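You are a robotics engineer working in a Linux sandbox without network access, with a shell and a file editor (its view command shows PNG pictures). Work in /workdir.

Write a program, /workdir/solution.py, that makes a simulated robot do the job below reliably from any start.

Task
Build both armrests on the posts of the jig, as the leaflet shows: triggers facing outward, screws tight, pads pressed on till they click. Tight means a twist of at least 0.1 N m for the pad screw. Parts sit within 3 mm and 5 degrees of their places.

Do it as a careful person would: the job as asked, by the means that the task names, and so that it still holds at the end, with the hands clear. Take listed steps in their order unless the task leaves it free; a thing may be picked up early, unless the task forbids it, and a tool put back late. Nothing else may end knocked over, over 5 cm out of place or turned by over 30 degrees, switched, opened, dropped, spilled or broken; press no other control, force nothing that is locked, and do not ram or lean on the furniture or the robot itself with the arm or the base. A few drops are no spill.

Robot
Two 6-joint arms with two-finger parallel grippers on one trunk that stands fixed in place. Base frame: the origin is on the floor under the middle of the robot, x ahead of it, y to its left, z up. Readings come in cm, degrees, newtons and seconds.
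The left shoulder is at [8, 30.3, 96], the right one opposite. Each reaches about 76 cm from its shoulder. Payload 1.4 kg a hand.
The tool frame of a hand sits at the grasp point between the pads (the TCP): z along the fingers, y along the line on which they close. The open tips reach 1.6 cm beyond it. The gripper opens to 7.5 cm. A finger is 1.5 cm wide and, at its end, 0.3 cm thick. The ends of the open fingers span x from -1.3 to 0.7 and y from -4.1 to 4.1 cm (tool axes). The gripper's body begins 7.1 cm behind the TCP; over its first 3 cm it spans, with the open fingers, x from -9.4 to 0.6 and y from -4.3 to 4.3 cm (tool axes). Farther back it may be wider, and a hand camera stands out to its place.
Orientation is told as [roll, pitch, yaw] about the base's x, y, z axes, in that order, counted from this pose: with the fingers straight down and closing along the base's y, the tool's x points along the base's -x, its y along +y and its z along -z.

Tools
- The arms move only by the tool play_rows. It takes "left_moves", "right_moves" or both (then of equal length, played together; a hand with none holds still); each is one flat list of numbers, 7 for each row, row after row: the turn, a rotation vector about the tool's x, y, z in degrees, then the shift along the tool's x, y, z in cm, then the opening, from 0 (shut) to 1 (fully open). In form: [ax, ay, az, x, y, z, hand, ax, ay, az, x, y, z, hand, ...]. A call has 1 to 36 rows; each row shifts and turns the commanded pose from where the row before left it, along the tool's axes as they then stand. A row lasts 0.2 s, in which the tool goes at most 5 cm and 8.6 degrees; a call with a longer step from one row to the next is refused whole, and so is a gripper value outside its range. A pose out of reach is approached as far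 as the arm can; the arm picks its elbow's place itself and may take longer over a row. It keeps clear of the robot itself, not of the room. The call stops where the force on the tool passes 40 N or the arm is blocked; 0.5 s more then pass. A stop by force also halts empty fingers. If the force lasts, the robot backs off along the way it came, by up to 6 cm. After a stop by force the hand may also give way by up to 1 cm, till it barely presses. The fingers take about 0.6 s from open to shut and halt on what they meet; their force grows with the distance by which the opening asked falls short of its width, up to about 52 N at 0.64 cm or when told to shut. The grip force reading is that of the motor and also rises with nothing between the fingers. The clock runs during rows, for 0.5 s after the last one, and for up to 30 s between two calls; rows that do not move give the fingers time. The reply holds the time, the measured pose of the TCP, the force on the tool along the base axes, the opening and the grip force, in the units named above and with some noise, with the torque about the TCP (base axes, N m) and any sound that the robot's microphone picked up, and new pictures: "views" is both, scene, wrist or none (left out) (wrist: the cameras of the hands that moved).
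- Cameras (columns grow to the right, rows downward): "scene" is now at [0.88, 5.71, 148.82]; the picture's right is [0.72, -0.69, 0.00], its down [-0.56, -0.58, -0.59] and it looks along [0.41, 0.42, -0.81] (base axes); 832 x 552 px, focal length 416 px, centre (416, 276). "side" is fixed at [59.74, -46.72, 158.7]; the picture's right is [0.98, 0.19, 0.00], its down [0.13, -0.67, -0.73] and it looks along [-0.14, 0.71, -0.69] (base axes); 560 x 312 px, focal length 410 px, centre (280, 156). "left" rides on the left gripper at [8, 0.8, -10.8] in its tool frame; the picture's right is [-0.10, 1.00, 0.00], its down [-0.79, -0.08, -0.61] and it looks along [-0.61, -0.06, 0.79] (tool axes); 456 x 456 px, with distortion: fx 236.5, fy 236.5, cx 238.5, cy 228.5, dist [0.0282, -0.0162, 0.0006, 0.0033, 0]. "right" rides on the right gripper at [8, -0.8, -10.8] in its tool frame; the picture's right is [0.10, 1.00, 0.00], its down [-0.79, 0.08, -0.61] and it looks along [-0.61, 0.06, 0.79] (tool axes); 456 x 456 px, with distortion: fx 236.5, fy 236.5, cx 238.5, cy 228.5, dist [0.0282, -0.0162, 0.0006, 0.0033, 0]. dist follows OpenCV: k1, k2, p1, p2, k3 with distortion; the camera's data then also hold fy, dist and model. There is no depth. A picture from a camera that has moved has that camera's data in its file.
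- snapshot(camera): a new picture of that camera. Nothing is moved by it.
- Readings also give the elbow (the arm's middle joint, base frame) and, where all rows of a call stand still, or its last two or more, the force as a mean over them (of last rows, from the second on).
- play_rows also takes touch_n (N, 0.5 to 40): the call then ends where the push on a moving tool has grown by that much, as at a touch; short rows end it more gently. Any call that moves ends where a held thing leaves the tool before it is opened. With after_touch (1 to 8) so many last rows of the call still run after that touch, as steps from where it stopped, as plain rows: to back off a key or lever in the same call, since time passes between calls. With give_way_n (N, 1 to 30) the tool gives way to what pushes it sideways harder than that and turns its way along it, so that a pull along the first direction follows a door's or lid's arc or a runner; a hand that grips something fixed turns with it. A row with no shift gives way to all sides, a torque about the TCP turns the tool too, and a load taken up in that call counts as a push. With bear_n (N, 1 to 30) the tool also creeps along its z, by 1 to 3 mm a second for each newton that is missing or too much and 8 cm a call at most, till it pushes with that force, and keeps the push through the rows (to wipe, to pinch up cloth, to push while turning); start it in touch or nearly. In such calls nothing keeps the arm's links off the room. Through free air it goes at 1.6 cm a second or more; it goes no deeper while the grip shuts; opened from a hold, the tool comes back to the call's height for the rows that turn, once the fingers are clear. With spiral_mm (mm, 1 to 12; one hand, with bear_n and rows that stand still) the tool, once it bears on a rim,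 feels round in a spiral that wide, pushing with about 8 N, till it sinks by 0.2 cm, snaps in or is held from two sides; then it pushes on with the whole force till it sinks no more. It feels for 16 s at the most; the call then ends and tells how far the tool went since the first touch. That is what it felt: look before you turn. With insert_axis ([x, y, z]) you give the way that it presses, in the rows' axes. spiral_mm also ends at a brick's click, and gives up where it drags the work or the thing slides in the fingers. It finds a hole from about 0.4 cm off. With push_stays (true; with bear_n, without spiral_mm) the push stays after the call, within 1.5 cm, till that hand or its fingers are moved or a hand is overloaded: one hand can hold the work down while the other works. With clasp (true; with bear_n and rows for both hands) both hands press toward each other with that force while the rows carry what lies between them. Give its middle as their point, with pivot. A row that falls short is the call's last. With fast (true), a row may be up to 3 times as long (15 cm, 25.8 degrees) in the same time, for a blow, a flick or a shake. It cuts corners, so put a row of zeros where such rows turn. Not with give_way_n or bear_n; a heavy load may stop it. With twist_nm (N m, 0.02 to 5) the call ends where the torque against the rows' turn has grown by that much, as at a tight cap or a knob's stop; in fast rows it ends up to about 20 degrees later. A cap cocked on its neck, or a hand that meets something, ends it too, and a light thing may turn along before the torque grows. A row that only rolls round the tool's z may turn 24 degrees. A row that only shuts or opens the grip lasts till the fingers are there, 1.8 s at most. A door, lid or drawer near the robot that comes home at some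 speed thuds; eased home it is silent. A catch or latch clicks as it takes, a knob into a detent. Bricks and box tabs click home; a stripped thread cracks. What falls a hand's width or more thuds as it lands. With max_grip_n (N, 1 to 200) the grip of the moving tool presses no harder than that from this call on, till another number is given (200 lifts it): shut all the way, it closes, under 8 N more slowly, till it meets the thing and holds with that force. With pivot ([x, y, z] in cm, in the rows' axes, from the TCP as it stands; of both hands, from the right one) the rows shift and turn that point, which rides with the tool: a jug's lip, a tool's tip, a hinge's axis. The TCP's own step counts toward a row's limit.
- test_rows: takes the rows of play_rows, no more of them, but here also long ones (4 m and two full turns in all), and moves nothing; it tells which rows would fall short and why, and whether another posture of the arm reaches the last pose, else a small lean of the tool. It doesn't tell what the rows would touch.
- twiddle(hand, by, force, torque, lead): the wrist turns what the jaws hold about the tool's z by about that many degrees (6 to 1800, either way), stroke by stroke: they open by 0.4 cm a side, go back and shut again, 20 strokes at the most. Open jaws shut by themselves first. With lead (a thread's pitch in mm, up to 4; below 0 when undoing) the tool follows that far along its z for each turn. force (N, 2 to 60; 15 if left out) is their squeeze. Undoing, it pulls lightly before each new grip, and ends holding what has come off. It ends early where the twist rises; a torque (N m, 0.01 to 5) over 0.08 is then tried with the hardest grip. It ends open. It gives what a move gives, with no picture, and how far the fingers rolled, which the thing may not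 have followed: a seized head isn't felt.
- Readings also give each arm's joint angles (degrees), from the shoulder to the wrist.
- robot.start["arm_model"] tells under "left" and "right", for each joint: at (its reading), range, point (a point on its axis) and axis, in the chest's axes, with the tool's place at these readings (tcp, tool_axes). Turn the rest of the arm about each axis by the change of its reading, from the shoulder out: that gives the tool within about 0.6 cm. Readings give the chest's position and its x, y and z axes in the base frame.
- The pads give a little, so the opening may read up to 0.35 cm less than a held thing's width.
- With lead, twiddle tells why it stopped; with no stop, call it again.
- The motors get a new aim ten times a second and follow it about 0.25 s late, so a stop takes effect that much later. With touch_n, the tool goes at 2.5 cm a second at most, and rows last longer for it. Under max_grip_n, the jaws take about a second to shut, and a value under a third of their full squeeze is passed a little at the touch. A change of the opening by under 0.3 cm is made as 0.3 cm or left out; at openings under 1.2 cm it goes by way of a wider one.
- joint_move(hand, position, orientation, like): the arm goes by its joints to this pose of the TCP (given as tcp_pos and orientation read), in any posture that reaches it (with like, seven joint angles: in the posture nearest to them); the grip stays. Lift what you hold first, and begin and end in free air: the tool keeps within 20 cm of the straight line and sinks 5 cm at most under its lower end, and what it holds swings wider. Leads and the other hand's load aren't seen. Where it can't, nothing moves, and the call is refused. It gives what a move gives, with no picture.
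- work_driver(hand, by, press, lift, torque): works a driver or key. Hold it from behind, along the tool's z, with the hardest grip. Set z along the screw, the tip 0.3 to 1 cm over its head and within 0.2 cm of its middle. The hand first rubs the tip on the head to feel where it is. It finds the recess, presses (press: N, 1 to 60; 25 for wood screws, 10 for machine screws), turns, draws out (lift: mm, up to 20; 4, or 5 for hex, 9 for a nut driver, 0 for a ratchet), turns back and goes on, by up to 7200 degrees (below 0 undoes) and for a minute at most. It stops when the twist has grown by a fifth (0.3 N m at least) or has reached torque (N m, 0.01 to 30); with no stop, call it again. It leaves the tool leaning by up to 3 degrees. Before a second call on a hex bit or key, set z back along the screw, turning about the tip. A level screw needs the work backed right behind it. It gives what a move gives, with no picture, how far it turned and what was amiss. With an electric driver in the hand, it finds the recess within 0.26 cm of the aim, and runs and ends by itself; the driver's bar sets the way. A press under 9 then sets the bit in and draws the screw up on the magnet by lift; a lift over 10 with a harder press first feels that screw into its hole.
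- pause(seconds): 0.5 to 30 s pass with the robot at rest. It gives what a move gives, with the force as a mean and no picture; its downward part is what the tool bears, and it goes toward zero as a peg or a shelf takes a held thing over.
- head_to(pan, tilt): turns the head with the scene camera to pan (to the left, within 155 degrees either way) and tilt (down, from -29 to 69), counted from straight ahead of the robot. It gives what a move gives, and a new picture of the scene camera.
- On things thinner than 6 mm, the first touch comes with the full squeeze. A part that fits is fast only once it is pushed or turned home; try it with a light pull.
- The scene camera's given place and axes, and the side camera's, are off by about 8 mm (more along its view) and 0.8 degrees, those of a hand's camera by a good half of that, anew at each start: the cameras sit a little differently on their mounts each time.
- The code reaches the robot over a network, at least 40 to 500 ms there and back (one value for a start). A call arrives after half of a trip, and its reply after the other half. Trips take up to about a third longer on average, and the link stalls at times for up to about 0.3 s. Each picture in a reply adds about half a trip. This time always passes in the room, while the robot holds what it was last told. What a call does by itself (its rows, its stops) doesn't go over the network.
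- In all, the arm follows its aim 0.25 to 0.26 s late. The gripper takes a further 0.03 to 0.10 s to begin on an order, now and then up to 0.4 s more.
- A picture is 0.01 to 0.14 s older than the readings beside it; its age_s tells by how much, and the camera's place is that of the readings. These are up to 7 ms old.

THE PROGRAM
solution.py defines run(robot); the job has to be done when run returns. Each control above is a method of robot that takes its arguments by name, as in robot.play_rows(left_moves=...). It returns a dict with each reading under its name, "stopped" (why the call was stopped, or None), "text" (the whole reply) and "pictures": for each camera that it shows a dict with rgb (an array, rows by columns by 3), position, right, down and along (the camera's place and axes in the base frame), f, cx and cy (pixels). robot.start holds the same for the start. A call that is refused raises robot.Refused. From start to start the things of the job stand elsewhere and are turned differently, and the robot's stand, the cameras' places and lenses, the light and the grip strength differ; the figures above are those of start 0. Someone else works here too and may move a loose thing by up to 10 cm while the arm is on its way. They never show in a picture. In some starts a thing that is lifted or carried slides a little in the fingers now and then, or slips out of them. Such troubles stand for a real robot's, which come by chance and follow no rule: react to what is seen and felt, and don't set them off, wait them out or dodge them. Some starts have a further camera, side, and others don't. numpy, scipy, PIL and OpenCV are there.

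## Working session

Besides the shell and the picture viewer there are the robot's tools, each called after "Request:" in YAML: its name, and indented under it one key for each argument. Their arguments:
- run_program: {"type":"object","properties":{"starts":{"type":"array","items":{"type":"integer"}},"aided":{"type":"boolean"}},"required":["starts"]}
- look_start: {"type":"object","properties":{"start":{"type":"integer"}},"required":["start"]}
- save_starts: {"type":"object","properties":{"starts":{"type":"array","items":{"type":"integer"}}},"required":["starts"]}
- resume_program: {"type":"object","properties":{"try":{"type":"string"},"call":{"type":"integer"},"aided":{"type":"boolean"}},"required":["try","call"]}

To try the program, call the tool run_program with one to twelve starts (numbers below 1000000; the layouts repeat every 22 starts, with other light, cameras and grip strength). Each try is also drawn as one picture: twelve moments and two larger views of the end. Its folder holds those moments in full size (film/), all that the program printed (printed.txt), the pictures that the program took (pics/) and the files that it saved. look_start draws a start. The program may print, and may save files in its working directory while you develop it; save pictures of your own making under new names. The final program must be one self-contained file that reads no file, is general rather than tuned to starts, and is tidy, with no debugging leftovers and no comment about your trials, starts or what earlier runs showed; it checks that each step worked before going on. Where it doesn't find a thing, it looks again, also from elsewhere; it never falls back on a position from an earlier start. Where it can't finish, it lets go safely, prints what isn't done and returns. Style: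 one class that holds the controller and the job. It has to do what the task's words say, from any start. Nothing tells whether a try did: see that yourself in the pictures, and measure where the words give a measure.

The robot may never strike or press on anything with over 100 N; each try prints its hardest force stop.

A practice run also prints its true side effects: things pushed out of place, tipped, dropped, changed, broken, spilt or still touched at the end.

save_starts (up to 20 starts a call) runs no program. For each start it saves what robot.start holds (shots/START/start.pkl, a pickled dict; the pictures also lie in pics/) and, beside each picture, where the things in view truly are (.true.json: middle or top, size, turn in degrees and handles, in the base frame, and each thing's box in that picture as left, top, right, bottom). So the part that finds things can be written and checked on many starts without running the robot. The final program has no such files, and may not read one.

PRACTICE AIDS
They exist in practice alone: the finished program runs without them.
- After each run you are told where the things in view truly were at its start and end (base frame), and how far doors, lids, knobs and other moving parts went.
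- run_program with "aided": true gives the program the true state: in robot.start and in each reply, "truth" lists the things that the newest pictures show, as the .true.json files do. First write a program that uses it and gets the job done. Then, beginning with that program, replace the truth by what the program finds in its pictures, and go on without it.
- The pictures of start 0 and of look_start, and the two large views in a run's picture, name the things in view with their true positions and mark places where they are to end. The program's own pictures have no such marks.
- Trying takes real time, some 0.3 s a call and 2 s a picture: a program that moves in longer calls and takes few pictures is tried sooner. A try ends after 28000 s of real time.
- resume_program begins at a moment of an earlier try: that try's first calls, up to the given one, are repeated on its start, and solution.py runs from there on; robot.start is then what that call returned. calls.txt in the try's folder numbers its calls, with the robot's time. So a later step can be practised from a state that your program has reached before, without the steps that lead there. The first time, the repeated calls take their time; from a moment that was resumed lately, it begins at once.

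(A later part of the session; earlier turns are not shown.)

```bash
cd /workdir && cat src/d_look.py
```

```text
    # ------------------------------------------------------------ looking

    def robot_bodies(self):
        """Both arms as they stand now; returns the hands by name, and all parts that can hide something."""
        hands, parts = {}, []
        for arm in self.arms.values():
            poses = link_poses(arm, self.joints(arm))
            hand = hands[arm.name] = body('palm', poses[3], sigma=HAND_DOUBT)
            parts += [hand, body('camera', np.eye(4), hand)] + finger_bodies(hand, arm.width)
            parts += [body(kind, pose) for kind, pose in zip(('upper arm', 'forearm', 'wrist'), poses)]
        return hands, parts

    def views(self, *arms):
        """What the cameras of these hands see now."""
        hands, parts = self.robot_bodies()
        found = []
        for arm in arms:
            picture = self.reply.get('pictures', {}).get(arm.name) or self.call('snapshot', camera=arm.name)['pictures'][arm.name]
            hand = hands[arm.name]
            view = make_view(picture, body('block', arm.mount, hand), [p for p in parts if p.kind != 'camera' or p.parent is not hand])
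            view.hand, view.hands, view.arm = hand, hands, arm
            found.append(view)
        return found

    def head_view(self, pan, tilt):
        picture = self.call('head_to', pan=float(pan), tilt=float(tilt))['pictures']['scene']
        return make_view(picture, body('block', picture_pose(picture)), self.robot_bodies()[1])

    def viewpoints(self, arm, target, near, far, gap=2.0, clear=True, count=3000):
        """Joint angles from which the hand's camera looks at a point, and the ways from the point to the camera."""
        random = self.random.uniform
        outward = np.degrees(np.arctan2(target[1] - 30 * arm.side, target[0] - 6))
        tools = (rot(Z, outward + random(-50, 50, count)) @ rot(Y, random(-85, 30, count)) @ rot(X, random(-45, 45, count))
                 @ FINGERS_DOWN @ rot(Z, random(-110, 110, count)))
        rays = unit(np.c_[random(-0.25, 0.25, count), random(-0.5, -0.3, count), np.ones(count)]) * random(near, far, (count, 1))
        cameras = tools @ arm.mount
        tools[:, :3, 3] = target - cameras[:, :3, 3] - (cameras[:, :3, :3] @ rays[..., None])[..., 0]
        q = inverse(arm, tools)
        q = q[(joint_room(q) > 2) & (q[:, 2] > 34) & (altitude(tools) > self.headroom())]
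        eyes = (forward(arm, q) @ arm.mount)[:, :3, 3]
        if clear:
            hands, parts = self.robot_bodies()
            partner = [(part, 0.2) for part in parts if hands[self.other(arm).name] in lineage(part)]
            free = ~hidden(eyes, target, partner + [(thing, -0.05) for thing in self.things if thing.kind not in SHINY])
            q, eyes = q[free], eyes[free]
        q, eyes = q[:450], eyes[:450]
        gaps = [self.clearance(arm, q[k:k + 150], max(arm.width, arm.opening)) for k in range(0, len(q), 150)]
        free = np.concatenate(gaps + [[]]) > gap
        return q[free], eyes[free] - target

    def go_and_look(self, arm, goal):
        self.travel(arm, goal, hold=3, views='wrist')
        if abs(arm.last_move.goal - self.joints(arm))[:3].max() > 1.2:
            # A late arm may still have been on its way when the picture was taken.
            self.call('pause', seconds=1)
        return self.views(arm)[0]

    def trust(self, arm, hand):
        """Till its next long move, reckon the arm's pose from where a fit has found its hand."""
        arm.base = world(hand) @ inv(hand.pose) @ arm.base

    def astir(self, arm):
        return abs(self.joints(arm) - PARKED).max() > 8

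    def park(self, *arms):
        """Swing arms out of the way; where one hems the other in, that one goes first."""
        arms = list(filter(self.astir, arms))
        if arms and self.apart(arms[0], self.joints(arms[0]), self.joints(self.other(arms[0]))) < 8 and not self.route(arms[0], PARKED, 20):
            arms = [self.other(arms[0]), arms[0]]
        for arm in arms:
            self.travel(arm, PARKED)

    # ------------------------------------------------------------ the bench

    def find_jig(self, view):
        """The jig in a picture, starting from its red clamp; None if it isn't there."""
        best, least = None, 0.6
        for spots in patches(view, (view.colour[..., 0] > 0.7) & (view.colour[..., 1] > -0.2), 40, TABLE + 2.5):
            centre = spots.mean(0)
            _, spread, axes = np.linalg.svd(spots - centre, full_matrices=False)
            length, width = spread[:2] * np.sqrt(12 / len(spots))
            if 5 < length < 12 and 1.5 < width < 4.5 and norm(centre[:2]) < 95:
                ahead = axes[0] * np.sign(axes[0] @ centre)
                jig = body('jig', flat(*centre[:2], np.degrees(np.arctan2(ahead[1], ahead[0]))), sigma=[2, 2, 2, 3, 3, 6])
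                seen, share = fit([(view, jig)], [jig], (10, 8, 6, 4, 3, 2, 2), 6)[0]
                if seen > 150 and share > least:
                    best, least = jig, share
        return best

    def set_up(self):
        """Find the jig and the driver, and note what stands round the working area."""
        self.things = [zone(np.eye(4), (10, 100, -100, 100, 0, TABLE + 10))]
        self.park(*self.arms.values())
        pan, tilt = self.robot.start['head pan, tilt']
        for turn in (0, 25, -25, 50, -50):
            view = self.head_view(pan + turn, tilt)
            jig = self.find_jig(view)
            if jig:
                break
        else:
            raise Trouble('the jig was not found')
        eye, seen = world(view.camera)[:3, 3], world(jig)
        centre = eye + (seen[:3, 3] - eye) * (TABLE - eye[2]) / (seen[2, 3] - eye[2])
        self.jig = body('jig', flat(*centre[:2], yaw_of(seen)))
        self.things += [self.jig, zone(self.jig.pose, *SURROUNDINGS)]
        self.find_leaflet(self.find_driver())
        self.calibrate()
        del self.things[0]
        grid = np.array(list(itertools.product(*(np.arange(*span, 2.0) for span in WORKING_AREA.T), [0.4])))
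        cells = apply(self.jig.pose, grid)
        self.cells = cells[(from_shoulder(cells) < 76) & (cells[:, 0] > 17)]
        self.posts = [Record(side=side, parts={}, plan={}, driven={}, tight=set()) for side in (1, -1)]
        for post, kind in itertools.product(self.posts, ('column', 'plate')):
            seat = self.seats(kind, post)[0]
            post.plan[kind] = body(kind, seat.host.pose @ seat.offset)

    def overview(self):
        """The head camera's view of the working area, set true by the jig."""
        self.park(*self.arms.values())
        x, y = self.jig.pose[:2, 3]
        view = self.head_view(np.degrees(np.arctan2(y, x)) + self.random.uniform(-6, 6), 55)
        view.camera.sigma = 0.8
        fit([(view, self.jig)], self.things, (8, 6, 4, 3, 2, 2), 8)
        accept(view.camera)
        view.camera.sigma = None
        return view

    def find_leaflet(self, view):
        """Keep the arms off the leaflet, which leans back from the line where its white meets the mat."""
        white = (abs(view.colour - [0.17, 0.14, 0.45]) < [0.08, 0.09, 0.4]).all(-1)
        spots = apply(inv(self.jig.pose), np.vstack(patches(view, white, 600, TABLE) + [np.zeros((0, 3))]))
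        spots, lines = spots[(abs(spots[:, :2] - [25, 18]) < [19, 30]).all(1)], [(50, 0, 13, 16, 16)]
        for yaw in range(-18, 19) if len(spots) else ():
            ahead, along, _ = (spots @ rot(Z, yaw)[:3, :3]).T
            foot = np.percentile(ahead, 0.5)
            lines.append(((ahead < foot + 1).sum(), yaw, foot, *np.percentile(along[ahead < foot + 2], [1, 99])))
        _, yaw, foot, right, left = max(lines)
        self.note('leaflet', np.array(max(lines)), left - right)
        ends = min(right, left - LEAFLET_WIDTH) - 1.5, max(left, right + LEAFLET_WIDTH) + 1.5
        self.things.append(zone(self.jig.pose @ rot(Z, yaw) @ shift(foot - 0.7) @ rot(Y, 18), (0, 20, *ends, -5, 30)))

    def find_driver(self):
        """Find the driver in its holder; returns the view that showed it."""
        for _ in range(3):
            view = self.overview()
            for spots in patches(view, (view.colour[..., 1] > 0.55) & (view.colour[..., 0] < 0), 150, TABLE + 17.5):
                if norm(spots.mean(0) - self.jig.pose[:3, 3]) < 45:
                    foot = body('block', flat(*spots.mean(0)[:2], yaw_of(self.jig.pose)), sigma=[2, 2, 0.05, 0.1, 0.1, 2])
                    pair = [body('driver', DRIVER_STOWED, foot), body('holder', np.eye(4), foot)]
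                    if fit([(view, item) for item in pair], pair, (8, 6, 4, 3, 2, 2), 5)[:, 1].min() > 0.6:
                        self.driver, self.holder = (body(item.kind, world(item)) for item in pair)
                        self.things += [self.driver, self.holder]
                        return view
        raise Trouble('the electric driver was not found')

    # ------------------------------------------------------------ calibration

    def calibrate(self):
        """Learn where the arms and their cameras truly are, from pictures of the jig and of the fingers."""
        records, guess = [], np.zeros(len(CALIBRATION_DOUBT))
        for arm in self.arms.values():
            self.park(self.other(arm))
            options, rays = self.viewpoints(arm, apply(self.jig.pose, [-3, 0, 3]), 22, 40, 3)
            rays, novelty, taken, fingers = unit(rays), 0, 0, []
            for opening in (7.5, 6, 4.5, 3.2) * 4:
                k = np.argmax((novelty if taken else rays[:, 2]) - 0.0015 * norm(options - self.joints(arm)))
                change = np.minimum(norm(rays - rays[k]), 0.6) + 0.003 * np.minimum(norm(options - options[k]), 100)
                novelty = np.minimum(novelty, change) if taken else change
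                arm.opening = opening
                view = self.go_and_look(arm, inverse(arm, forward(Record(side=arm.side, base=arm.base), options[k])))
                if len(fingers) < 4:
                    fingers.append((view, arm.width))
                    self.place_camera(arm, fingers)
                jig = self.sight_jig(view)
                if jig:
                    records.append(Record(arm=arm, read=arm.read, slack=arm.slack / arm.backlash.clip(1e-6), seen=inv(world(view.camera)) @ world(jig),
                                          weight=np.linalg.cholesky(np.linalg.inv(jig.covariance + np.diag(VIEW_NOISE) ** 2)).T))
                    guess = self.solve_calibration(records, guess)
                    taken += 1
                else:
                    rays[k, 2] = -9
                if taken == 10:
                    break
            if taken < 5:
                raise Trouble('the %s camera could not be calibrated' % arm.name)

    def place_camera(self, arm, pictures):
        """Find where a hand's camera sits from pictures of its fingers, given as (view, opening)."""
        results = []
        for x, y in sorted(itertools.product((0, -0.6, 0.6), repeat=2), key=norm):
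            camera = body('block', arm.given_mount @ shift(x, y), sigma=[0.4, 0.4, 0.7, 0.3, 0.3, 0.3])
            views = [Record(**{**vars(view), 'camera': camera, 'robot_parts': finger_bodies(None, width)}) for view, width in pictures]
            share = fit([(view, finger) for view in views for finger in view.robot_parts[:2]], [], (6, 4, 3, 2, 2), 6)[:, 1].mean()
            results.append((share, world(camera)))
            if share > 0.9:
                break
        arm.given_mount = max(results, key=first)[1]
        self.note('camera', len(results), max(results, key=first)[0], arm.given_mount[:3, 3])

    def sight_jig(self, view):
        """The jig as a hand's camera sees it, though the camera's pose be some degrees off; None if it can't be made out."""
        clamp, nudge = apply(self.jig.pose, [0, 0, 2.3]), np.zeros(3)
        red = patches(view, (view.colour[..., 0] > 0.7) & (view.colour[..., 1] > -0.2), 150, clamp[2])
        red = [spots for spots in red if norm(spots.mean(0) - clamp) < 7]
        if red:
            nudge = np.vstack(red).mean(0) - clamp
        for offset, turn, slide in ((0, 0, 8), (1, 0, 10), (1, 4, 10), (1, -4, 10), (1, 0, 20), (1, 8, 14), (1, -8, 14)):
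            jig = body('jig', shift(*offset * nudge) @ self.jig.pose @ rot(Z, turn), sigma=[2, 2, 2, 4, 4, 4])
            seen, share = fit([(view, jig)], [jig], (10, 8, 6, 4, 3, 2, 2), slide)[0]
            if seen > 150 and share > 0.72:
                return jig
        return None

    def solve_calibration(self, records, guess):
        """Fit joint offsets, shoulders and camera mounts so that all sightings put the jig in one place."""
        def models(x):
            away = self.jig.pose @ inv(self.jig.pose @ flat(*x[:3], 0))
            for arm, p in zip(self.arms.values(), x[3:].reshape(2, -1)):
                yield arm, Record(side=arm.side, offset=p[:6], base=away @ arm.nominal.base @ from_step(SHOULDER_SAG + p[6:12]),
                                  mount=arm.given_mount @ from_step(p[12:18]), backlash=BACKLASH + [p[18], 0, 0, 0, 0, 0])

        def misses(x):
            found = [x / CALIBRATION_DOUBT]
            for arm, model in models(x):
                own = [(r.read + model.offset + r.slack * model.backlash, r.seen, r.weight) for r in records if r.arm is arm]
                if own:
                    q, seen, weights = map(np.array, zip(*own))
                    found.append((weights @ to_step(inv(self.jig.pose) @ forward(model, q) @ model.mount @ seen)[..., None]).ravel())
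            return np.concatenate(found)

        best = least_squares(misses, guess, loss='soft_l1', f_scale=2, x_scale=CALIBRATION_DOUBT, max_nfev=15).x
        for arm, model in models(best):
            vars(arm).update(vars(model), usual_base=model.base, backlash=abs(model.backlash))
        return best

    # ------------------------------------------------------------ loose parts

    def loose(self, kind):
        return [thing for thing in self.things if thing.kind == kind and thing.loose]

    def forget(self, thing):
        self.things = [other for other in self.things if other is not thing]
        if thing.sure:
            self.last_seen, self.counted = thing.pose[:3, 3], False
            self.mislaid.add(thing.kind)

    def candidates(self, view, kind, known, centre, reach):
        """The parts of a kind that a view shows round a place: for each its score, its pose and whether it is beyond doubt."""
        eye, found = world(view.camera)[:3, 3], []
        fixtures = self.obstacles([thing for thing in self.things if thing.kind != 'block'])
        for rests in [RESTS[kind]] + [[rest] for rest in FALLEN.get(kind, []) if kind in self.mislaid]:
            fallen = rests is not RESTS[kind]
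            for score, pose in detect(view, kind, known, centre, reach, 4 + 4 * (kind in SHINY), rests):
                place = apply(inv(self.jig.pose), pose[:3, 3])[:2]
                barred = pose[0, 3] < 17.5 and abs(pose[1, 3]) < 45 or box_gap(np.r_[pose[:2, 3], TABLE + 0.2, 0][None], *fixtures) < -0.5
                plain, share = bool(kind not in SHINY or norm(pose[:3, 3] - eye) < 32), 0
                good = score > (0.25 if plain or kind == 'spring' else 0.15) and not barred and (place == place.clip(*WORKING_AREA)).all()
                if good and plain:
                    pose, share = recognise(view, kind, pose, known)
                    least = (0.45, 1.03) if fallen and kind in SHINY else (0.68, 1.12) if fallen else (0.55, 1.12)
                    good = share > least[0] and score + share > least[1]
                if good:
                    sure = plain and score > 0.5 * (kind in ('plate', 'pad', 'trigger'))
                    found.append(Record(merit=score + share - 0.05 * fallen, score=score, kind=kind, pose=pose, sure=sure))
        found.sort(key=lambda part: -part.merit)
        return [part for k, part in enumerate(found) if not any(same_place(part, better) for better in found[:k])]

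    def take_stock(self, view, centre, reach):
        """Bring the list of loose parts up to date with what a view shows round a place; notes which of them it shows for sure."""
        view.hand.sigma, view.shown = None, []
        eye = world(view.camera)[:3, 3]
        earlier = [thing for thing in self.things if thing.loose and norm(thing.pose[:2, 3] - centre[:2]) < reach]
        known = [thing for thing in self.things if thing not in earlier]
        for kind in LOOKS:
            for part in self.candidates(view, kind, known, centre, reach):
                distance = norm(part.pose[:3, 3] - eye)
                twin = min((t for t in earlier if t.kind == kind), key=lambda t: norm(top_of(t) - top_of(part)), default=None)
                if twin is None or not same_place(twin, part, 1.8):
                    twin = body(kind, part.pose)
                    twin.loose, twin.distance = True, np.inf
                    self.things.append(twin)
                else:
                    earlier.remove(twin)
                if distance < max(twin.distance, PARTS[kind].distance + 6):
                    twin.pose, twin.distance, twin.score = part.pose, distance, part.score
                twin.sure |= part.sure
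                known.append(twin)
                view.shown += [twin] * part.sure
        for thing in earlier:
            middle = apply(thing.pose, [PARTS[thing.kind].middle])
            if in_view(view, middle, known)[0] and norm(middle[0] - eye) < (max(thing.distance + 10, 32) if thing.kind in SHINY else 150):
                if not thing.sure or likeness(view.colour[silhouettes(view, [thing], 0) > 0], thing.kind).mean() < 0.2:
                    self.forget(thing)
        for plate, small in itertools.product(self.loose('plate'), self.loose('screw') + self.loose('spring')):
            if plate.sure and (abs(apply(inv(plate.pose), top_of(small))[:2]) < FOOTPRINTS['plate'][:2]).all():
                self.forget(small)
        view.shown, view.hand.sigma = [thing for thing in view.shown if thing in self.things], HAND_DOUBT
        self.note('stock', centre[:2], [(t.kind[:3], *t.pose[:2, 3].round().astype(int).tolist(), round(t.score, 2)) for t in known if t.loose and (t in view.shown or reach > 20)])

    def survey(self):
        """Take stock of the whole working area with the head camera."""
        view = self.overview()
        view.hand = Record()
        self.take_stock(view, apply(self.jig.pose, [-5, 0, 0]), 60)
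        self.unseen = np.where(in_view(view, self.cells, self.things), 0.1, 1.0) + (norm((self.cells - self.last_seen)[:, :2]) < 13)

    def examine(self, place, distance):
        """Look down on a place from close by, and take stock there; returns the view, if there is a way to one."""
        self.unseen[norm(self.cells - place) < 10] *= 0.5
        distance = max(distance, self.headroom() + 14)
        for extra in (0, 7, 15):
            options = []
            for arm in self.arms.values():
                if not arm.held:
                    q, rays = self.viewpoints(arm, place, distance - 3 + extra, distance + 3 + extra)
                    merits = np.minimum(unit(rays)[:, 2], 0.93) + 0.1 * np.sign(place[1]) * arm.side - 0.0007 * norm(q - self.joints(arm))
                    for spot in disc(*place, 1.2)[::4]:
                        covered = hidden(place + rays, spot, [(thing, 0) for thing in self.things if not thing.loose])
                        merits -= 0.12 * covered * (not covered.all())
                    for spot, ray in self.vain_looks:
                        merits -= 0.3 * (norm(spot - place) < 4) * np.maximum(1 - 2 * norm(unit(rays) - ray), 0)
                    options += [(merit + self.random.uniform(0, 0.05), arm, goal) for merit, goal in zip(merits, q)]
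            if options and (max(options, key=first)[0] > 0.5 or extra == 15):
                _, arm, goal = max(options, key=first)
                self.park(self.other(arm))
                arm.opening = FULL_OPENING
                view = self.go_and_look(arm, goal)
                self.take_stock(view, place, 13)
                near = (norm(self.cells - place) < 12) & (norm(self.cells - world(view.camera)[:3, 3]) < 31)
                self.unseen[near & in_view(view, self.cells, self.things)] *= 0.05
                return view
        return None

    def look_at(self, thing):
        """See a loose thing anew from close by; returns the view and the thing, which is None if it is not there."""
        place = top_of(thing)
        for _ in range(1 + (thing.sure or thing.score > 0.4)):
            view = self.examine(place, PARTS[thing.kind].distance)
            seen = [other for other in view.shown if other.kind == thing.kind] if view else []
            if seen:
                break
            self.vain_looks += [(place, unit(world(view.camera)[:3, 3] - place))] if view else []
        if thing not in seen:
            self.forget(thing)
        return view, min(seen, key=lambda other: norm(other.pose[:3, 3] - place), default=None)

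    def locate(self, kind, count, sweep=True):
        """Look about till so many loose parts of a kind are known for sure; returns whether they are."""
        while sum(thing.sure for thing in self.loose(kind)) < count:
            guesses = [thing for thing in self.loose(kind) if not thing.sure]
            free = box_gap(np.c_[self.cells, np.zeros(len(self.cells))][:, None], *self.obstacles()) > 0.2
            hopes = (norm(self.cells[:, None] - self.cells) < 9) @ (self.unseen * free)
            if guesses:
                self.look_at(max(guesses, key=lambda thing: thing.score))
            elif sweep and hopes.max() > 1.2:
                self.examine(self.cells[(hopes * free).argmax()], 20)
            else:
                return False
        return True
```

```bash
cd /workdir && cat > rel_exp.py <<'EOF'
from devb import *
import json
def run(robot):
    C=json.load(open('/workdir/rel.json'))
    for c in C: c['L']=pickle.load(open('/workdir/runs/%s/light.pkl'%c['run'],'rb'))
    def when(c): return max(e[2].get('time_s',0) for e in c['L'][:c['call']+1])
    c=min(C,key=lambda c:abs(when(c)-robot.start['time_s']));L=c['L']
    D=Dev(robot,'/workdir/runs/%s/%s'%(c['run'],c['state']));D.n=c['call']
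    for h,arm in D.arms.items():
        s=L[c['call']][3][h]
        arm.aim,arm.read,arm.slack,arm.base,arm.grip,arm.width=s['aim'],s['read'],s['slack'],s['base'],s['grip'],s['width']
        arm.opening=0 if s['held'] else 7.5;arm.load=np.zeros(6)
    arm=D.arms[c['arm']];post=[p for p in D.posts if p.side==c['side']][0];hole=c['hole']
    k=c['call']
    while L[k-1][3][arm.name]['held']: k-=1
    arm.first_grip=L[k][3][arm.name]['grip'];arm.grip_width=.95
    thing=min(D.loose('screw'),key=lambda t:norm(t.pose[:2,3]-forward(arm,L[k][3][arm.name]['q'])[:2,3]));arm.held=thing
    D.take_readings(robot.start)
    seat=thing.seat=min(D.seats('screw',post,hole),key=lambda s:norm(to_step(inv(s.host.pose@s.offset)@thing.pose)[3:]))
    def show(tag,r=None):
        d=D.call('snapshot',camera=c['arm']);d2=D.call('snapshot',camera=D.other(arm).name)
        T={(t['name'],tuple(t['centre'])):t for t in d.get('truth',[])+d2.get('truth',[]) if KIND.get(t['name']) in('screw','plate','column') and t['centre'][2]>80 and abs(t['centre'][1]-D.tool(arm)[1,3])<7}
        D.note('SHOW',tag,'tips',apply(D.tool(arm),FINGERTIPS),'w',arm.width,D.sounds,[(KIND[t['name']][:3],t['centre'],t.get('yaw'),t.get('tilt')) for t in T.values()])
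    try: exec(open('/workdir/rel_code.py').read())
    except Exception: D.note('FAILED',traceback.format_exc()[-900:])
    D.save()
EOF
cat > rel.json <<'EOF'
[{"run":"073_start81","state":"state_0515.pkl","call":556,"arm":"right","side":-1,"hole":-3.6},
 {"run":"073_start87","state":"state_0491.pkl","call":519,"arm":"left","side":1,"hole":3.6}]
EOF
grep "MOVE screw" runs/073_start81/notes.txt runs/073_start87/notes.txt | cut -c1-100
cat > rel_code.py <<'EOF'
D.note('miss',D.miss(arm,seat));show('start');D.measure(arm);D.note('miss',D.miss(arm,seat))
arm.held=None;D.jaws(arm,arm.width+.5);show('open')
D.line(arm,shift(z=3.5)@D.tool(arm),learn=0,hold=2);show('up')
EOF
printf "import sys;sys.path.insert(0,'/workdir')\nfrom rel_exp import run\n" > solution.py; sed -n 552,560p runs/073_start81/calls.txt | cut -c1-100
```

```text
runs/073_start81/notes.txt:52 MOVE screw [47 1.95] right 6.35 None True [41 60 65 36 105 37] [61 39 
runs/073_start81/notes.txt:390 MOVE screw [58 -20] right 7.75 None True [3.19 60 73 24 50 -56] [68 5
runs/073_start81/notes.txt:404 MOVE screw [37 -16] right 5.98 None False [26 35 112 24 87 -18] [29 1
runs/073_start81/notes.txt:420 MOVE screw [40 19] left 6.01 None False [17 39 105 30 88 -7.01] [63 5
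runs/073_start81/notes.txt:438 MOVE screw [26 24] left 3.32 (1, -3.6) False [-27 31 154 2.99 55 77] 
runs/073_start81/notes.txt:479 MOVE screw [26 8.39] right 3.20 (-1, 3.6) False [46 62 74 52 60 74] [
runs/073_start81/notes.txt:517 MOVE screw [26 -20] right 2.86 (-1, -3.6) False [34 57 92 67 97 -10] 
runs/073_start81/notes.txt:562 MOVE screw [26 -11] right 3.18 (1, 3.6) False [63 54 96 58 113 -38] [
runs/073_start87/notes.txt:104 MOVE screw [65 23] left 5.75 None True [10 71 45 42 100 22] [-32 12 1
runs/073_start87/notes.txt:123 MOVE screw [67 20] left 4.91 None False [13 65 60 19 95 6.84] [45 21 
runs/073_start87/notes.txt:463 MOVE screw [29 38] left 6.14 None False [-8.24 41 115 48 95 -12] [-22
runs/073_start87/notes.txt:479 MOVE screw [48 -6.60] right 6.10 None False [31 60 67 52 87 -45] [51 
runs/073_start87/notes.txt:493 MOVE screw [28 31] left 2.94 (1, -3.6) False [42 36 138 27 120 -53] [
runs/073_start87/notes.txt:526 MOVE screw [28 47] left 2.91 (1, 3.6) False [-61 48 111 49 66 37] [9.
runs/073_start87/notes.txt:565 MOVE screw [37 6.91] left 2.99 (-1, 3.6) False [60 62 78 60 120 -55] 
runs/073_start87/notes.txt:635 MOVE screw [29 7.38] left 3.37 (-1, -3.6) False [56 60 76 68 96 -14] 
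552 1658.2 s snapshot
553 1661.7 s play_rows
554 1661.8 s snapshot
555 1662.0 s snapshot
556 1665.1 s play_rows
557 1666.5 s play_rows
558 1669.8 s play_rows
559 1669.9 s snapshot
560 1670.1 s snapshot
```

```bash
cd /workdir && sed -i 's/"side":1,"hole":3.6/"side":1,"hole":-3.6/' rel.json && cat rel.json
```

```text
[{"run":"073_start81","state":"state_0515.pkl","call":556,"arm":"right","side":-1,"hole":-3.6},
 {"run":"073_start87","state":"state_0491.pkl","call":519,"arm":"left","side":1,"hole":-3.6}]
```

Request:
resume_program:
  try: "073_start81"
  call: 556
  aided: true

```text
start 81: the program ran to its end; ended at 1673 s after 10 calls; force stops 0; side effects: none; picture: runs/074_start81/film.png
truly, at the start (base frame, cm): arm column middle [53.0, 12.6, 78.2], turned -160.0 degrees; height trigger middle [28.6, 18.0, 74.8], turned -32.0 degrees; trigger spring middle [37.9, 25.6, 74.9], turned 23.0 degrees; pad plate middle [51.2, 24.0, 74.5], turned -90.0 degrees; arm column middle [44.3, -20.6, 78.2], turned 93.0 degrees; height trigger middle [31.6, -25.9, 74.8], turned 36.0 degrees; trigger spring middle [32.3, -20.9, 74.9], turned 37.0 degrees; pad plate middle [53.4, -29.0, 74.5], turned -87.0 degrees; pad screw middle [59.8, -19.1, 74.4], turned -14.0 degrees; pad screw middle [48.5, 3.3, 74.4], turned 9.0 degrees; arm pad middle [53.7, 39.2, 75.4], turned -43.0 degrees; pad screw middle [46.9, 23.7, 74.7], turned 77.0 degrees; pad screw middle [37.8, -15.6, 74.4], turned 172.0 degrees; arm pad middle [40.6, -40.0, 75.4], turned -109.0 degrees; short gas lift middle [36.6, 71.5, 84.1], turned -90.0 degrees; cross screwdriver middle [55.5, 70.2, 84.1], turned -90.0 degrees
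truly, at the end (base frame, cm): arm column middle [55.6, -10.1, 81.7], turned -90.0 degrees; height trigger middle [55.5, -11.4, 85.1], turned -90.0 degrees; trigger spring middle [55.6, 4.1, 85.8], turned -7.0 degrees; pad plate middle [55.7, 4.1, 86.4], turned -89.0 degrees; arm column middle [55.6, 4.0, 81.7], turned 91.0 degrees; height trigger middle [55.6, 5.4, 85.1], turned 91.0 degrees; trigger spring middle [55.5, -10.1, 85.8], turned -16.0 degrees; pad plate middle [55.5, -10.1, 86.4], turned -90.0 degrees; pad screw middle [59.2, 4.0, 86.3], turned -174.0 degrees; pad screw middle [59.2, -10.1, 86.3], turned -173.0 degrees; arm pad middle [53.7, 39.2, 75.4], turned -43.0 degrees; pad screw middle [27.8, -10.8, 74.4], turned -153.0 degrees; pad screw middle [52.0, -10.0, 86.3], turned 127.0 degrees; arm pad middle [40.6, -40.0, 75.4], turned -109.0 degrees; electric cross screwdriver middle [70.0, -18.8, 89.9], turned -90.0 degrees; way bar (green end pushed in: it drives in; red: o middle [69.5, -18.8, 84.8], slid to 0.5 (shut -0.5, open 0.5)
truly, parts that move: way bar (green end pushed in: it drives in; red: o slides from -5 (shut) to 5 (open) mm: 5 at the start, 5 to 5 on the way, 5 at the end; electric cross screwdriver shaft turns from 0 (shut) to 360 (open) degrees: 0 at the start, 0 to 0 on the way, 0 at the end
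```

```bash
cd /workdir; cat runs/074_start81/notes.txt | cut -c1-330; python3 mo.py 4 340 073_81:555 074_81:559
```

```text
556 miss [0.06 -0.17 0.82]
558 SHOW start tips [50 -11 87] w 0.96 [] [('col', [55.6, -10.1, 81.7], -90.0, 0), ('pla', [55.5, -10.1, 86.4], -90.0, 0), ('scr', [59.2, -10.1, 86.3], -173.0, 0), ('scr', [51.9, -10.1, 86.5], 176.0, 1)]
560 measured [13 0.85 3.00 0.67 28 0.82 17 1.00] [-0.04 0.01 -0.03 -0.33 0.60 0.12] [-0.06 0.02 0.00 -0.03 -0.16 0.06] [0.02 0.01 0.01 -0.05 0.00 -0.03] [0.87 1.00 0.80 0.94 0.89 0.79 0.00 0.92]
560 miss [0.02 0.05 0.81]
563 SHOW open tips [50 -11 87] w 1.44 [] [('col', [55.6, -10.1, 81.7], -90.0, 0), ('pla', [55.5, -10.1, 86.4], -90.0, 0), ('scr', [59.2, -10.1, 86.3], -173.0, 0), ('scr', [52.0, -10.0, 86.3], 127.0, 0)]
566 SHOW up tips [50 -11 90] w 1.44 [] [('col', [55.6, -10.1, 81.7], -90.0, 0), ('pla', [55.5, -10.1, 86.4], -90.0, 0), ('scr', [59.2, -10.1, 86.3], -173.0, 0), ('scr', [52.0, -10.0, 86.3], 127.0, 0)]
566 END t=1672 real=11 cpu=3
```

```bash
cd /workdir && cat > rel_code.py <<'EOF'
def raw(i):
    c_,k_,d_,s_=L[i];r=D.call(c_,**k_);return r
raw(557);show('open')
raw(558);show('up')
EOF
python3 - <<'EOF'
from light import *
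L=light('073_start81')
for i in (556,557,558):
    k=L[i][1];print(i,{a:b for a,b in k.items() if 'moves' not in a});print(np.reshape(k['right_moves'],(-1,7)))
EOF
```

```text
556 {}
[[ 0.24  1.05 -0.2   0.72 -0.06  0.55  0.  ]
 [ 0.1   0.42 -0.08  0.29 -0.02  0.22  0.  ]
 [ 0.09  0.41 -0.08  0.28 -0.02  0.22  0.  ]
 [ 0.    0.    0.    0.    0.    0.    0.  ]
 [ 0.    0.    0.    0.    0.    0.    0.  ]
 [-0.15 -0.66  0.13 -0.45  0.04 -0.35  0.  ]]
557 {'max_grip_n': 200}
[[ 0.   -0.   -0.    0.    0.    0.    0.19]
 [ 0.    0.    0.    0.    0.    0.    0.19]
 [ 0.    0.    0.    0.    0.    0.    0.19]]
558 {}
[[ 0.63 -0.51  0.81 -1.07 -0.13 -1.08  0.19]
 [-1.8  -1.1  -1.23 -1.1   0.49 -0.58  0.19]
 [ 1.79  1.1   1.22 -0.09 -0.44 -0.73  0.19]
 [-1.67 -1.3  -1.   -1.29  0.06 -0.48  0.19]
 [ 2.27  1.4   1.55  0.65 -0.58 -0.13  0.19]
 [-2.03 -1.25 -1.38 -0.57  0.54  0.08  0.19]
 [ 1.76  2.11  0.77  1.28 -0.28  0.28  0.19]
 [-1.38 -0.84 -0.94 -0.39  0.36  0.06  0.19]
 [ 1.07  0.66  0.73  0.31 -0.28 -0.06  0.19]
 [-0.48 -0.29 -0.32 -0.13  0.13  0.02  0.19]
 [ 0.   -0.   -0.   -0.    0.   -0.    0.19]
 [ 0.    0.    0.    0.    0.    0.    0.19]
 [ 0.    0.    0.    0.    0.    0.    0.19]]
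```

Request:
resume_program:
  try: "073_start81"
  call: 556
  aided: true

```text
start 81: the program ran to its end; ended at 1665 s after 0 calls; force stops 0; side effects: ar screw3 is still touched; picture: runs/075_start81/film.png
truly, at the start (base frame, cm): arm column middle [53.0, 12.6, 78.2], turned -160.0 degrees; height trigger middle [28.6, 18.0, 74.8], turned -32.0 degrees; trigger spring middle [37.9, 25.6, 74.9], turned 23.0 degrees; pad plate middle [51.2, 24.0, 74.5], turned -90.0 degrees; arm column middle [44.3, -20.6, 78.2], turned 93.0 degrees; height trigger middle [31.6, -25.9, 74.8], turned 36.0 degrees; trigger spring middle [32.3, -20.9, 74.9], turned 37.0 degrees; pad plate middle [53.4, -29.0, 74.5], turned -87.0 degrees; pad screw middle [59.8, -19.1, 74.4], turned -14.0 degrees; pad screw middle [48.5, 3.3, 74.4], turned 9.0 degrees; arm pad middle [53.7, 39.2, 75.4], turned -43.0 degrees; pad screw middle [46.9, 23.7, 74.7], turned 77.0 degrees; pad screw middle [37.8, -15.6, 74.4], turned 172.0 degrees; arm pad middle [40.6, -40.0, 75.4], turned -109.0 degrees; short gas lift middle [36.6, 71.5, 84.1], turned -90.0 degrees; cross screwdriver middle [55.5, 70.2, 84.1], turned -90.0 degrees
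truly, at the end (base frame, cm): arm column middle [55.6, -10.1, 81.7], turned -90.0 degrees; height trigger middle [55.5, -11.4, 85.1], turned -90.0 degrees; trigger spring middle [55.6, 4.1, 85.8], turned -7.0 degrees; pad plate middle [55.7, 4.1, 86.4], turned -89.0 degrees; arm column middle [55.6, 4.0, 81.7], turned 91.0 degrees; trigger spring middle [55.5, -10.1, 85.8], turned -17.0 degrees; pad plate middle [55.5, -10.1, 86.4], turned -90.0 degrees; pad screw middle [59.2, 4.0, 86.3], turned -174.0 degrees; pad screw middle [59.2, -10.1, 86.3], turned -173.0 degrees; arm pad middle [53.7, 39.2, 75.4], turned -43.0 degrees; pad screw middle [27.8, -10.8, 74.4], turned -153.0 degrees; pad screw middle [51.9, -10.1, 86.5], turned 176.0 degrees; arm pad middle [40.6, -40.0, 75.4], turned -109.0 degrees; way bar (green end pushed in: it drives in; red: o middle [69.5, -18.8, 84.8], slid to 0.5 (shut -0.5, open 0.5); electric cross screwdriver middle [70.0, -18.8, 89.9], turned -90.0 degrees; electric cross screwdriver shaft middle [70.1, -18.8, 79.5], turned to 0.0 degrees (shut 0.0, open 360.0)
truly, parts that move: way bar (green end pushed in: it drives in; red: o slides from -5 (shut) to 5 (open) mm: 5 at the start, 5 to 5 on the way, 5 at the end; electric cross screwdriver shaft turns from 0 (shut) to 360 (open) degrees: 0 at the start, 0 to 0 on the way, 0 at the end
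```

```bash
cd /workdir && cat runs/075_start81/notes.txt | cut -c1-330
```

```text
556 FAILED Traceback (most recent call last):
  File "/workdir/rel_exp.py", line 24, in run
    try: exec(open('/workdir/rel_code.py').read())
         ~~~~^^^^^^^^^^^^^^^^^^^^^^^^^^^^^^^^^^^^^
  File "<string>", line 3, in <module>
  File "<string>", line 2, in raw
NameError: name 'L' is not defined

556 END t=1665 real=0 cpu=1
```

```bash
cd /workdir && sed -i "s|try: exec(open('/workdir/rel_code.py').read())|try: exec(open('/workdir/rel_code.py').read(),{**globals(),**locals()})|" rel_exp.py
```

```text
(no output)
```

Request:
resume_program:
  try: "073_start81"
  call: 556
  aided: true

```text
start 81: the program ran to its end; ended at 1671 s after 6 calls; force stops 0; side effects: none; picture: runs/076_start81/film.png
truly, at the start (base frame, cm): arm column middle [53.0, 12.6, 78.2], turned -160.0 degrees; height trigger middle [28.6, 18.0, 74.8], turned -32.0 degrees; trigger spring middle [37.9, 25.6, 74.9], turned 23.0 degrees; pad plate middle [51.2, 24.0, 74.5], turned -90.0 degrees; arm column middle [44.3, -20.6, 78.2], turned 93.0 degrees; height trigger middle [31.6, -25.9, 74.8], turned 36.0 degrees; trigger spring middle [32.3, -20.9, 74.9], turned 37.0 degrees; pad plate middle [53.4, -29.0, 74.5], turned -87.0 degrees; pad screw middle [59.8, -19.1, 74.4], turned -14.0 degrees; pad screw middle [48.5, 3.3, 74.4], turned 9.0 degrees; arm pad middle [53.7, 39.2, 75.4], turned -43.0 degrees; pad screw middle [46.9, 23.7, 74.7], turned 77.0 degrees; pad screw middle [37.8, -15.6, 74.4], turned 172.0 degrees; arm pad middle [40.6, -40.0, 75.4], turned -109.0 degrees; short gas lift middle [36.6, 71.5, 84.1], turned -90.0 degrees; cross screwdriver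 middle [55.5, 70.2, 84.1], turned -90.0 degrees
truly, at the end (base frame, cm): arm column middle [55.6, -10.1, 81.7], turned -90.0 degrees; height trigger middle [55.5, -11.4, 85.1], turned -90.0 degrees; trigger spring middle [55.6, 4.1, 85.8], turned -7.0 degrees; pad plate middle [55.7, 4.1, 86.4], turned -89.0 degrees; arm column middle [55.6, 4.0, 81.7], turned 91.0 degrees; trigger spring middle [55.5, -10.1, 85.8], turned -16.0 degrees; pad plate middle [55.5, -10.1, 86.4], turned -90.0 degrees; pad screw middle [59.2, 4.0, 86.3], turned -174.0 degrees; pad screw middle [59.2, -10.1, 86.3], turned -173.0 degrees; arm pad middle [53.7, 39.2, 75.4], turned -43.0 degrees; pad screw middle [27.8, -10.8, 74.4], turned -153.0 degrees; pad screw middle [52.1, -10.1, 85.7], turned -19.0 degrees; arm pad middle [40.6, -40.0, 75.4], turned -109.0 degrees; electric cross screwdriver middle [70.0, -18.8, 89.9], turned -90.0 degrees; way bar (green end pushed in: it drives in; red: o middle [69.5, -18.8, 84.8], slid to 0.5 (shut -0.5, open 0.5); electric cross screwdriver shaft middle [70.1, -18.8, 79.5], turned to 0.0 degrees (shut 0.0, open 360.0)
truly, parts that move: way bar (green end pushed in: it drives in; red: o slides from -5 (shut) to 5 (open) mm: 5 at the start, 5 to 5 on the way, 5 at the end; electric cross screwdriver shaft turns from 0 (shut) to 360 (open) degrees: 0 at the start, 0 to 0 on the way, 0 at the end
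```

```bash
cd /workdir && cat runs/076_start81/notes.txt | cut -c1-330
```

```text
559 SHOW open tips [50 -11 87] w 1.44 [] [('col', [55.6, -10.1, 81.7], -90.0, 0), ('pla', [55.5, -10.1, 86.4], -90.0, 0), ('scr', [59.2, -10.1, 86.3], -173.0, 0), ('scr', [52.1, -10.1, 85.7], -19.0, 0)]
562 SHOW up tips [50 -11 90] w 1.44 [] [('col', [55.6, -10.1, 81.7], -90.0, 0), ('pla', [55.5, -10.1, 86.4], -90.0, 0), ('scr', [59.2, -10.1, 86.3], -173.0, 0), ('scr', [52.1, -10.1, 85.7], -19.0, 0)]
562 END t=1670 real=6 cpu=1
```

```bash
cd /workdir && cat > rel_code.py <<'EOF'
for f in (12,5,2):
    D.jaws(arm,0,f);D.note('F',D.reply[arm.name+'_wrist_force'],D.reply[arm.name+'_grasp_force']);show('grip %d'%f)
arm.held=None;D.jaws(arm,arm.width+.5,2);show('open')
EOF
```

```text
(no output)
```

Request:
resume_program:
  try: "073_start81"
  call: 556
  aided: true

```text
start 81: the program ran to its end; ended at 1672 s after 12 calls; force stops 0; side effects: none; picture: runs/077_start81/film.png
truly, at the start (base frame, cm): arm column middle [53.0, 12.6, 78.2], turned -160.0 degrees; height trigger middle [28.6, 18.0, 74.8], turned -32.0 degrees; trigger spring middle [37.9, 25.6, 74.9], turned 23.0 degrees; pad plate middle [51.2, 24.0, 74.5], turned -90.0 degrees; arm column middle [44.3, -20.6, 78.2], turned 93.0 degrees; height trigger middle [31.6, -25.9, 74.8], turned 36.0 degrees; trigger spring middle [32.3, -20.9, 74.9], turned 37.0 degrees; pad plate middle [53.4, -29.0, 74.5], turned -87.0 degrees; pad screw middle [59.8, -19.1, 74.4], turned -14.0 degrees; pad screw middle [48.5, 3.3, 74.4], turned 9.0 degrees; arm pad middle [53.7, 39.2, 75.4], turned -43.0 degrees; pad screw middle [46.9, 23.7, 74.7], turned 77.0 degrees; pad screw middle [37.8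, -15.6, 74.4], turned 172.0 degrees; arm pad middle [40.6, -40.0, 75.4], turned -109.0 degrees; short gas lift middle [36.6, 71.5, 84.1], turned -90.0 degrees; cross screwdriver middle [55.5, 70.2, 84.1], turned -90.0 degrees
truly, at the end (base frame, cm): arm column middle [55.6, -10.1, 81.7], turned -90.0 degrees; height trigger middle [55.5, -11.4, 85.1], turned -90.0 degrees; trigger spring middle [55.6, 4.1, 85.8], turned -7.0 degrees; pad plate middle [55.7, 4.1, 86.4], turned -89.0 degrees; arm column middle [55.6, 4.0, 81.7], turned 91.0 degrees; trigger spring middle [55.5, -10.1, 85.8], turned -16.0 degrees; pad plate middle [55.5, -10.1, 86.4], turned -90.0 degrees; pad screw middle [59.2, 4.0, 86.3], turned -174.0 degrees; pad screw middle [59.2, -10.1, 86.3], turned -173.0 degrees; arm pad middle [53.7, 39.2, 75.4], turned -43.0 degrees; pad screw middle [27.8, -10.8, 74.4], turned -153.0 degrees; pad screw middle [52.0, -10.0, 86.3], turned 165.0 degrees; arm pad middle [40.6, -40.0, 75.4], turned -109.0 degrees; way bar (green end pushed in: it drives in; red: o middle [69.5, -18.8, 84.8], slid to 0.5 (shut -0.5, open 0.5); electric cross screwdriver middle [70.0, -18.8, 89.9], turned -90.0 degrees; electric cross screwdriver shaft middle [70.1, -18.8, 79.5], turned to 0.0 degrees (shut 0.0, open 360.0)
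truly, parts that move: way bar (green end pushed in: it drives in; red: o slides from -5 (shut) to 5 (open) mm: 5 at the start, 5 to 5 on the way, 5 at the end; electric cross screwdriver shaft turns from 0 (shut) to 360 (open) degrees: 0 at the start, 0 to 0 on the way, 0 at the end
```

```bash
cd /workdir && cat runs/077_start81/notes.txt | sed "s/('col.*'scr', \[59[^)]*),//" | cut -c1-330
```

```text
557 F [-1.1, 0.1, -0.4] 30.90
559 SHOW grip 12 tips [50 -11 87] w 0.96 [] [ ('scr', [51.9, -10.1, 86.5], 176.0, 1)]
560 F [-1.6, -0.8, -0.5] 31.30
562 SHOW grip 5 tips [50 -11 87] w 0.96 [] [ ('scr', [51.9, -10.1, 86.5], 176.0, 1)]
563 F [-2.0, -0.1, -0.2] 31.20
565 SHOW grip 2 tips [50 -11 87] w 0.96 [] [ ('scr', [51.9, -10.1, 86.5], 176.0, 1)]
568 SHOW open tips [50 -11 87] w 1.44 [] [ ('scr', [52.0, -10.0, 86.3], 165.0, 0)]
568 END t=1672 real=17 cpu=1
```

```bash
cd /workdir && tail -14 runs/077_start81/calls.txt | tr '\n' ';'; cat > rel_code.py <<'EOF'
for o,f in ((0.35,12),(0,8),(0.7,200),(0.8,200),(0.9,200),(1.0,200),(1.1,200)):
    D.jaws(arm,o,f);D.note('F',o,f,D.reply[arm.name+'_wrist_force'],D.reply[arm.name+'_grasp_force'],D.reply['time_s'],[l for l in D.reply['text'].split('\n') if 'open' in l and 'opening:' not in l][:2]);show('grip')
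EOF
```

```text
555 1662.0 s snapshot;556 1665.1 s play_rows;557 1666.6 s play_rows;558 1666.8 s snapshot;559 1667.0 s snapshot;560 1668.3 s play_rows;561 1668.5 s snapshot;562 1668.7 s snapshot;563 1670.0 s play_rows;564 1670.1 s snapshot;565 1670.3 s snapshot;566 1671.9 s play_rows;567 1672.0 s snapshot;568 1672.2 s snapshot;
```

Request:
resume_program:
  try: "073_start81"
  call: 556
  aided: true

```text
start 81: the program ran to its end; ended at 1678 s after 21 calls; force stops 0; side effects: none; picture: runs/078_start81/film.png
truly, at the start (base frame, cm): arm column middle [53.0, 12.6, 78.2], turned -160.0 degrees; height trigger middle [28.6, 18.0, 74.8], turned -32.0 degrees; trigger spring middle [37.9, 25.6, 74.9], turned 23.0 degrees; pad plate middle [51.2, 24.0, 74.5], turned -90.0 degrees; arm column middle [44.3, -20.6, 78.2], turned 93.0 degrees; height trigger middle [31.6, -25.9, 74.8], turned 36.0 degrees; trigger spring middle [32.3, -20.9, 74.9], turned 37.0 degrees; pad plate middle [53.4, -29.0, 74.5], turned -87.0 degrees; pad screw middle [59.8, -19.1, 74.4], turned -14.0 degrees; pad screw middle [48.5, 3.3, 74.4], turned 9.0 degrees; arm pad middle [53.7, 39.2, 75.4], turned -43.0 degrees; pad screw middle [46.9, 23.7, 74.7], turned 77.0 degrees; pad screw middle [37.8, -15.6, 74.4], turned 172.0 degrees; arm pad middle [40.6, -40.0, 75.4], turned -109.0 degrees; short gas lift middle [36.6, 71.5, 84.1], turned -90.0 degrees; cross screwdriver middle [55.5, 70.2, 84.1], turned -90.0 degrees
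truly, at the end (base frame, cm): arm column middle [55.6, -10.1, 81.7], turned -90.0 degrees; height trigger middle [55.5, -11.4, 85.1], turned -90.0 degrees; trigger spring middle [55.6, 4.1, 85.8], turned -7.0 degrees; pad plate middle [55.7, 4.1, 86.4], turned -89.0 degrees; arm column middle [55.6, 4.0, 81.7], turned 91.0 degrees; trigger spring middle [55.5, -10.1, 85.8], turned -16.0 degrees; pad plate middle [55.5, -10.1, 86.4], turned -90.0 degrees; pad screw middle [59.2, 4.0, 86.3], turned -174.0 degrees; pad screw middle [59.2, -10.1, 86.3], turned -173.0 degrees; arm pad middle [53.7, 39.2, 75.4], turned -43.0 degrees; pad screw middle [27.8, -10.8, 74.4], turned -153.0 degrees; pad screw middle [52.0, -10.1, 86.3], turned 170.0 degrees; arm pad middle [40.6, -40.0, 75.4], turned -109.0 degrees; way bar (green end pushed in: it drives in; red: o middle [69.5, -18.8, 84.8], slid to 0.5 (shut -0.5, open 0.5); electric cross screwdriver middle [70.0, -18.8, 89.9], turned -90.0 degrees; electric cross screwdriver shaft middle [70.1, -18.8, 79.5], turned to 0.0 degrees (shut 0.0, open 360.0)
truly, parts that move: way bar (green end pushed in: it drives in; red: o slides from -5 (shut) to 5 (open) mm: 5 at the start, 5 to 5 on the way, 5 at the end; electric cross screwdriver shaft turns from 0 (shut) to 360 (open) degrees: 0 at the start, 0 to 0 on the way, 0 at the end
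```

```bash
cd /workdir && cat runs/078_start81/notes.txt | sed "s/('col.*'scr', \[59[^)]*),//" | cut -c1-330
```

```text
557 F 0.35 12 [-1.1, 0.1, -0.4] 30.90 1666.60 []
559 SHOW grip tips [50 -11 87] w 0.96 [] [ ('scr', [51.9, -10.1, 86.5], 176.0, 1)]
560 F 0 8 [-1.6, -0.8, -0.5] 31.30 1668.30 []
562 SHOW grip tips [50 -11 87] w 0.96 [] [ ('scr', [51.9, -10.1, 86.5], 176.0, 1)]
563 F 0.70 200 [-2.0, -0.1, -0.2] 31.20 1670.00 []
565 SHOW grip tips [50 -11 87] w 0.96 [] [ ('scr', [51.9, -10.1, 86.5], 176.0, 1)]
566 F 0.80 200 [-0.8, -1.4, 0.1] 31.00 1671.60 []
568 SHOW grip tips [50 -11 87] w 0.96 [] [ ('scr', [51.9, -10.1, 86.5], 176.0, 1)]
569 F 0.90 200 [-2.1, -1.1, 0.0] 30.90 1673.30 []
571 SHOW grip tips [50 -11 87] w 0.96 [] [ ('scr', [51.9, -10.1, 86.5], 176.0, 1)]
572 F 1.00 200 [-1.4, -0.5, 1.1] 3.90 1675.50 []
574 SHOW grip tips [50 -11 87] w 1.00 [] [ ('scr', [52.0, -10.1, 86.3], 170.0, 0)]
575 F 1.10 200 [-1.3, -1.3, -0.2] 0.10 1677.60 []
577 SHOW grip tips [50 -11 87] w 1.11 [] [ ('scr', [52.0, -10.1, 86.3], 170.0, 0)]
577 END t=1678 real=31 cpu=1
```

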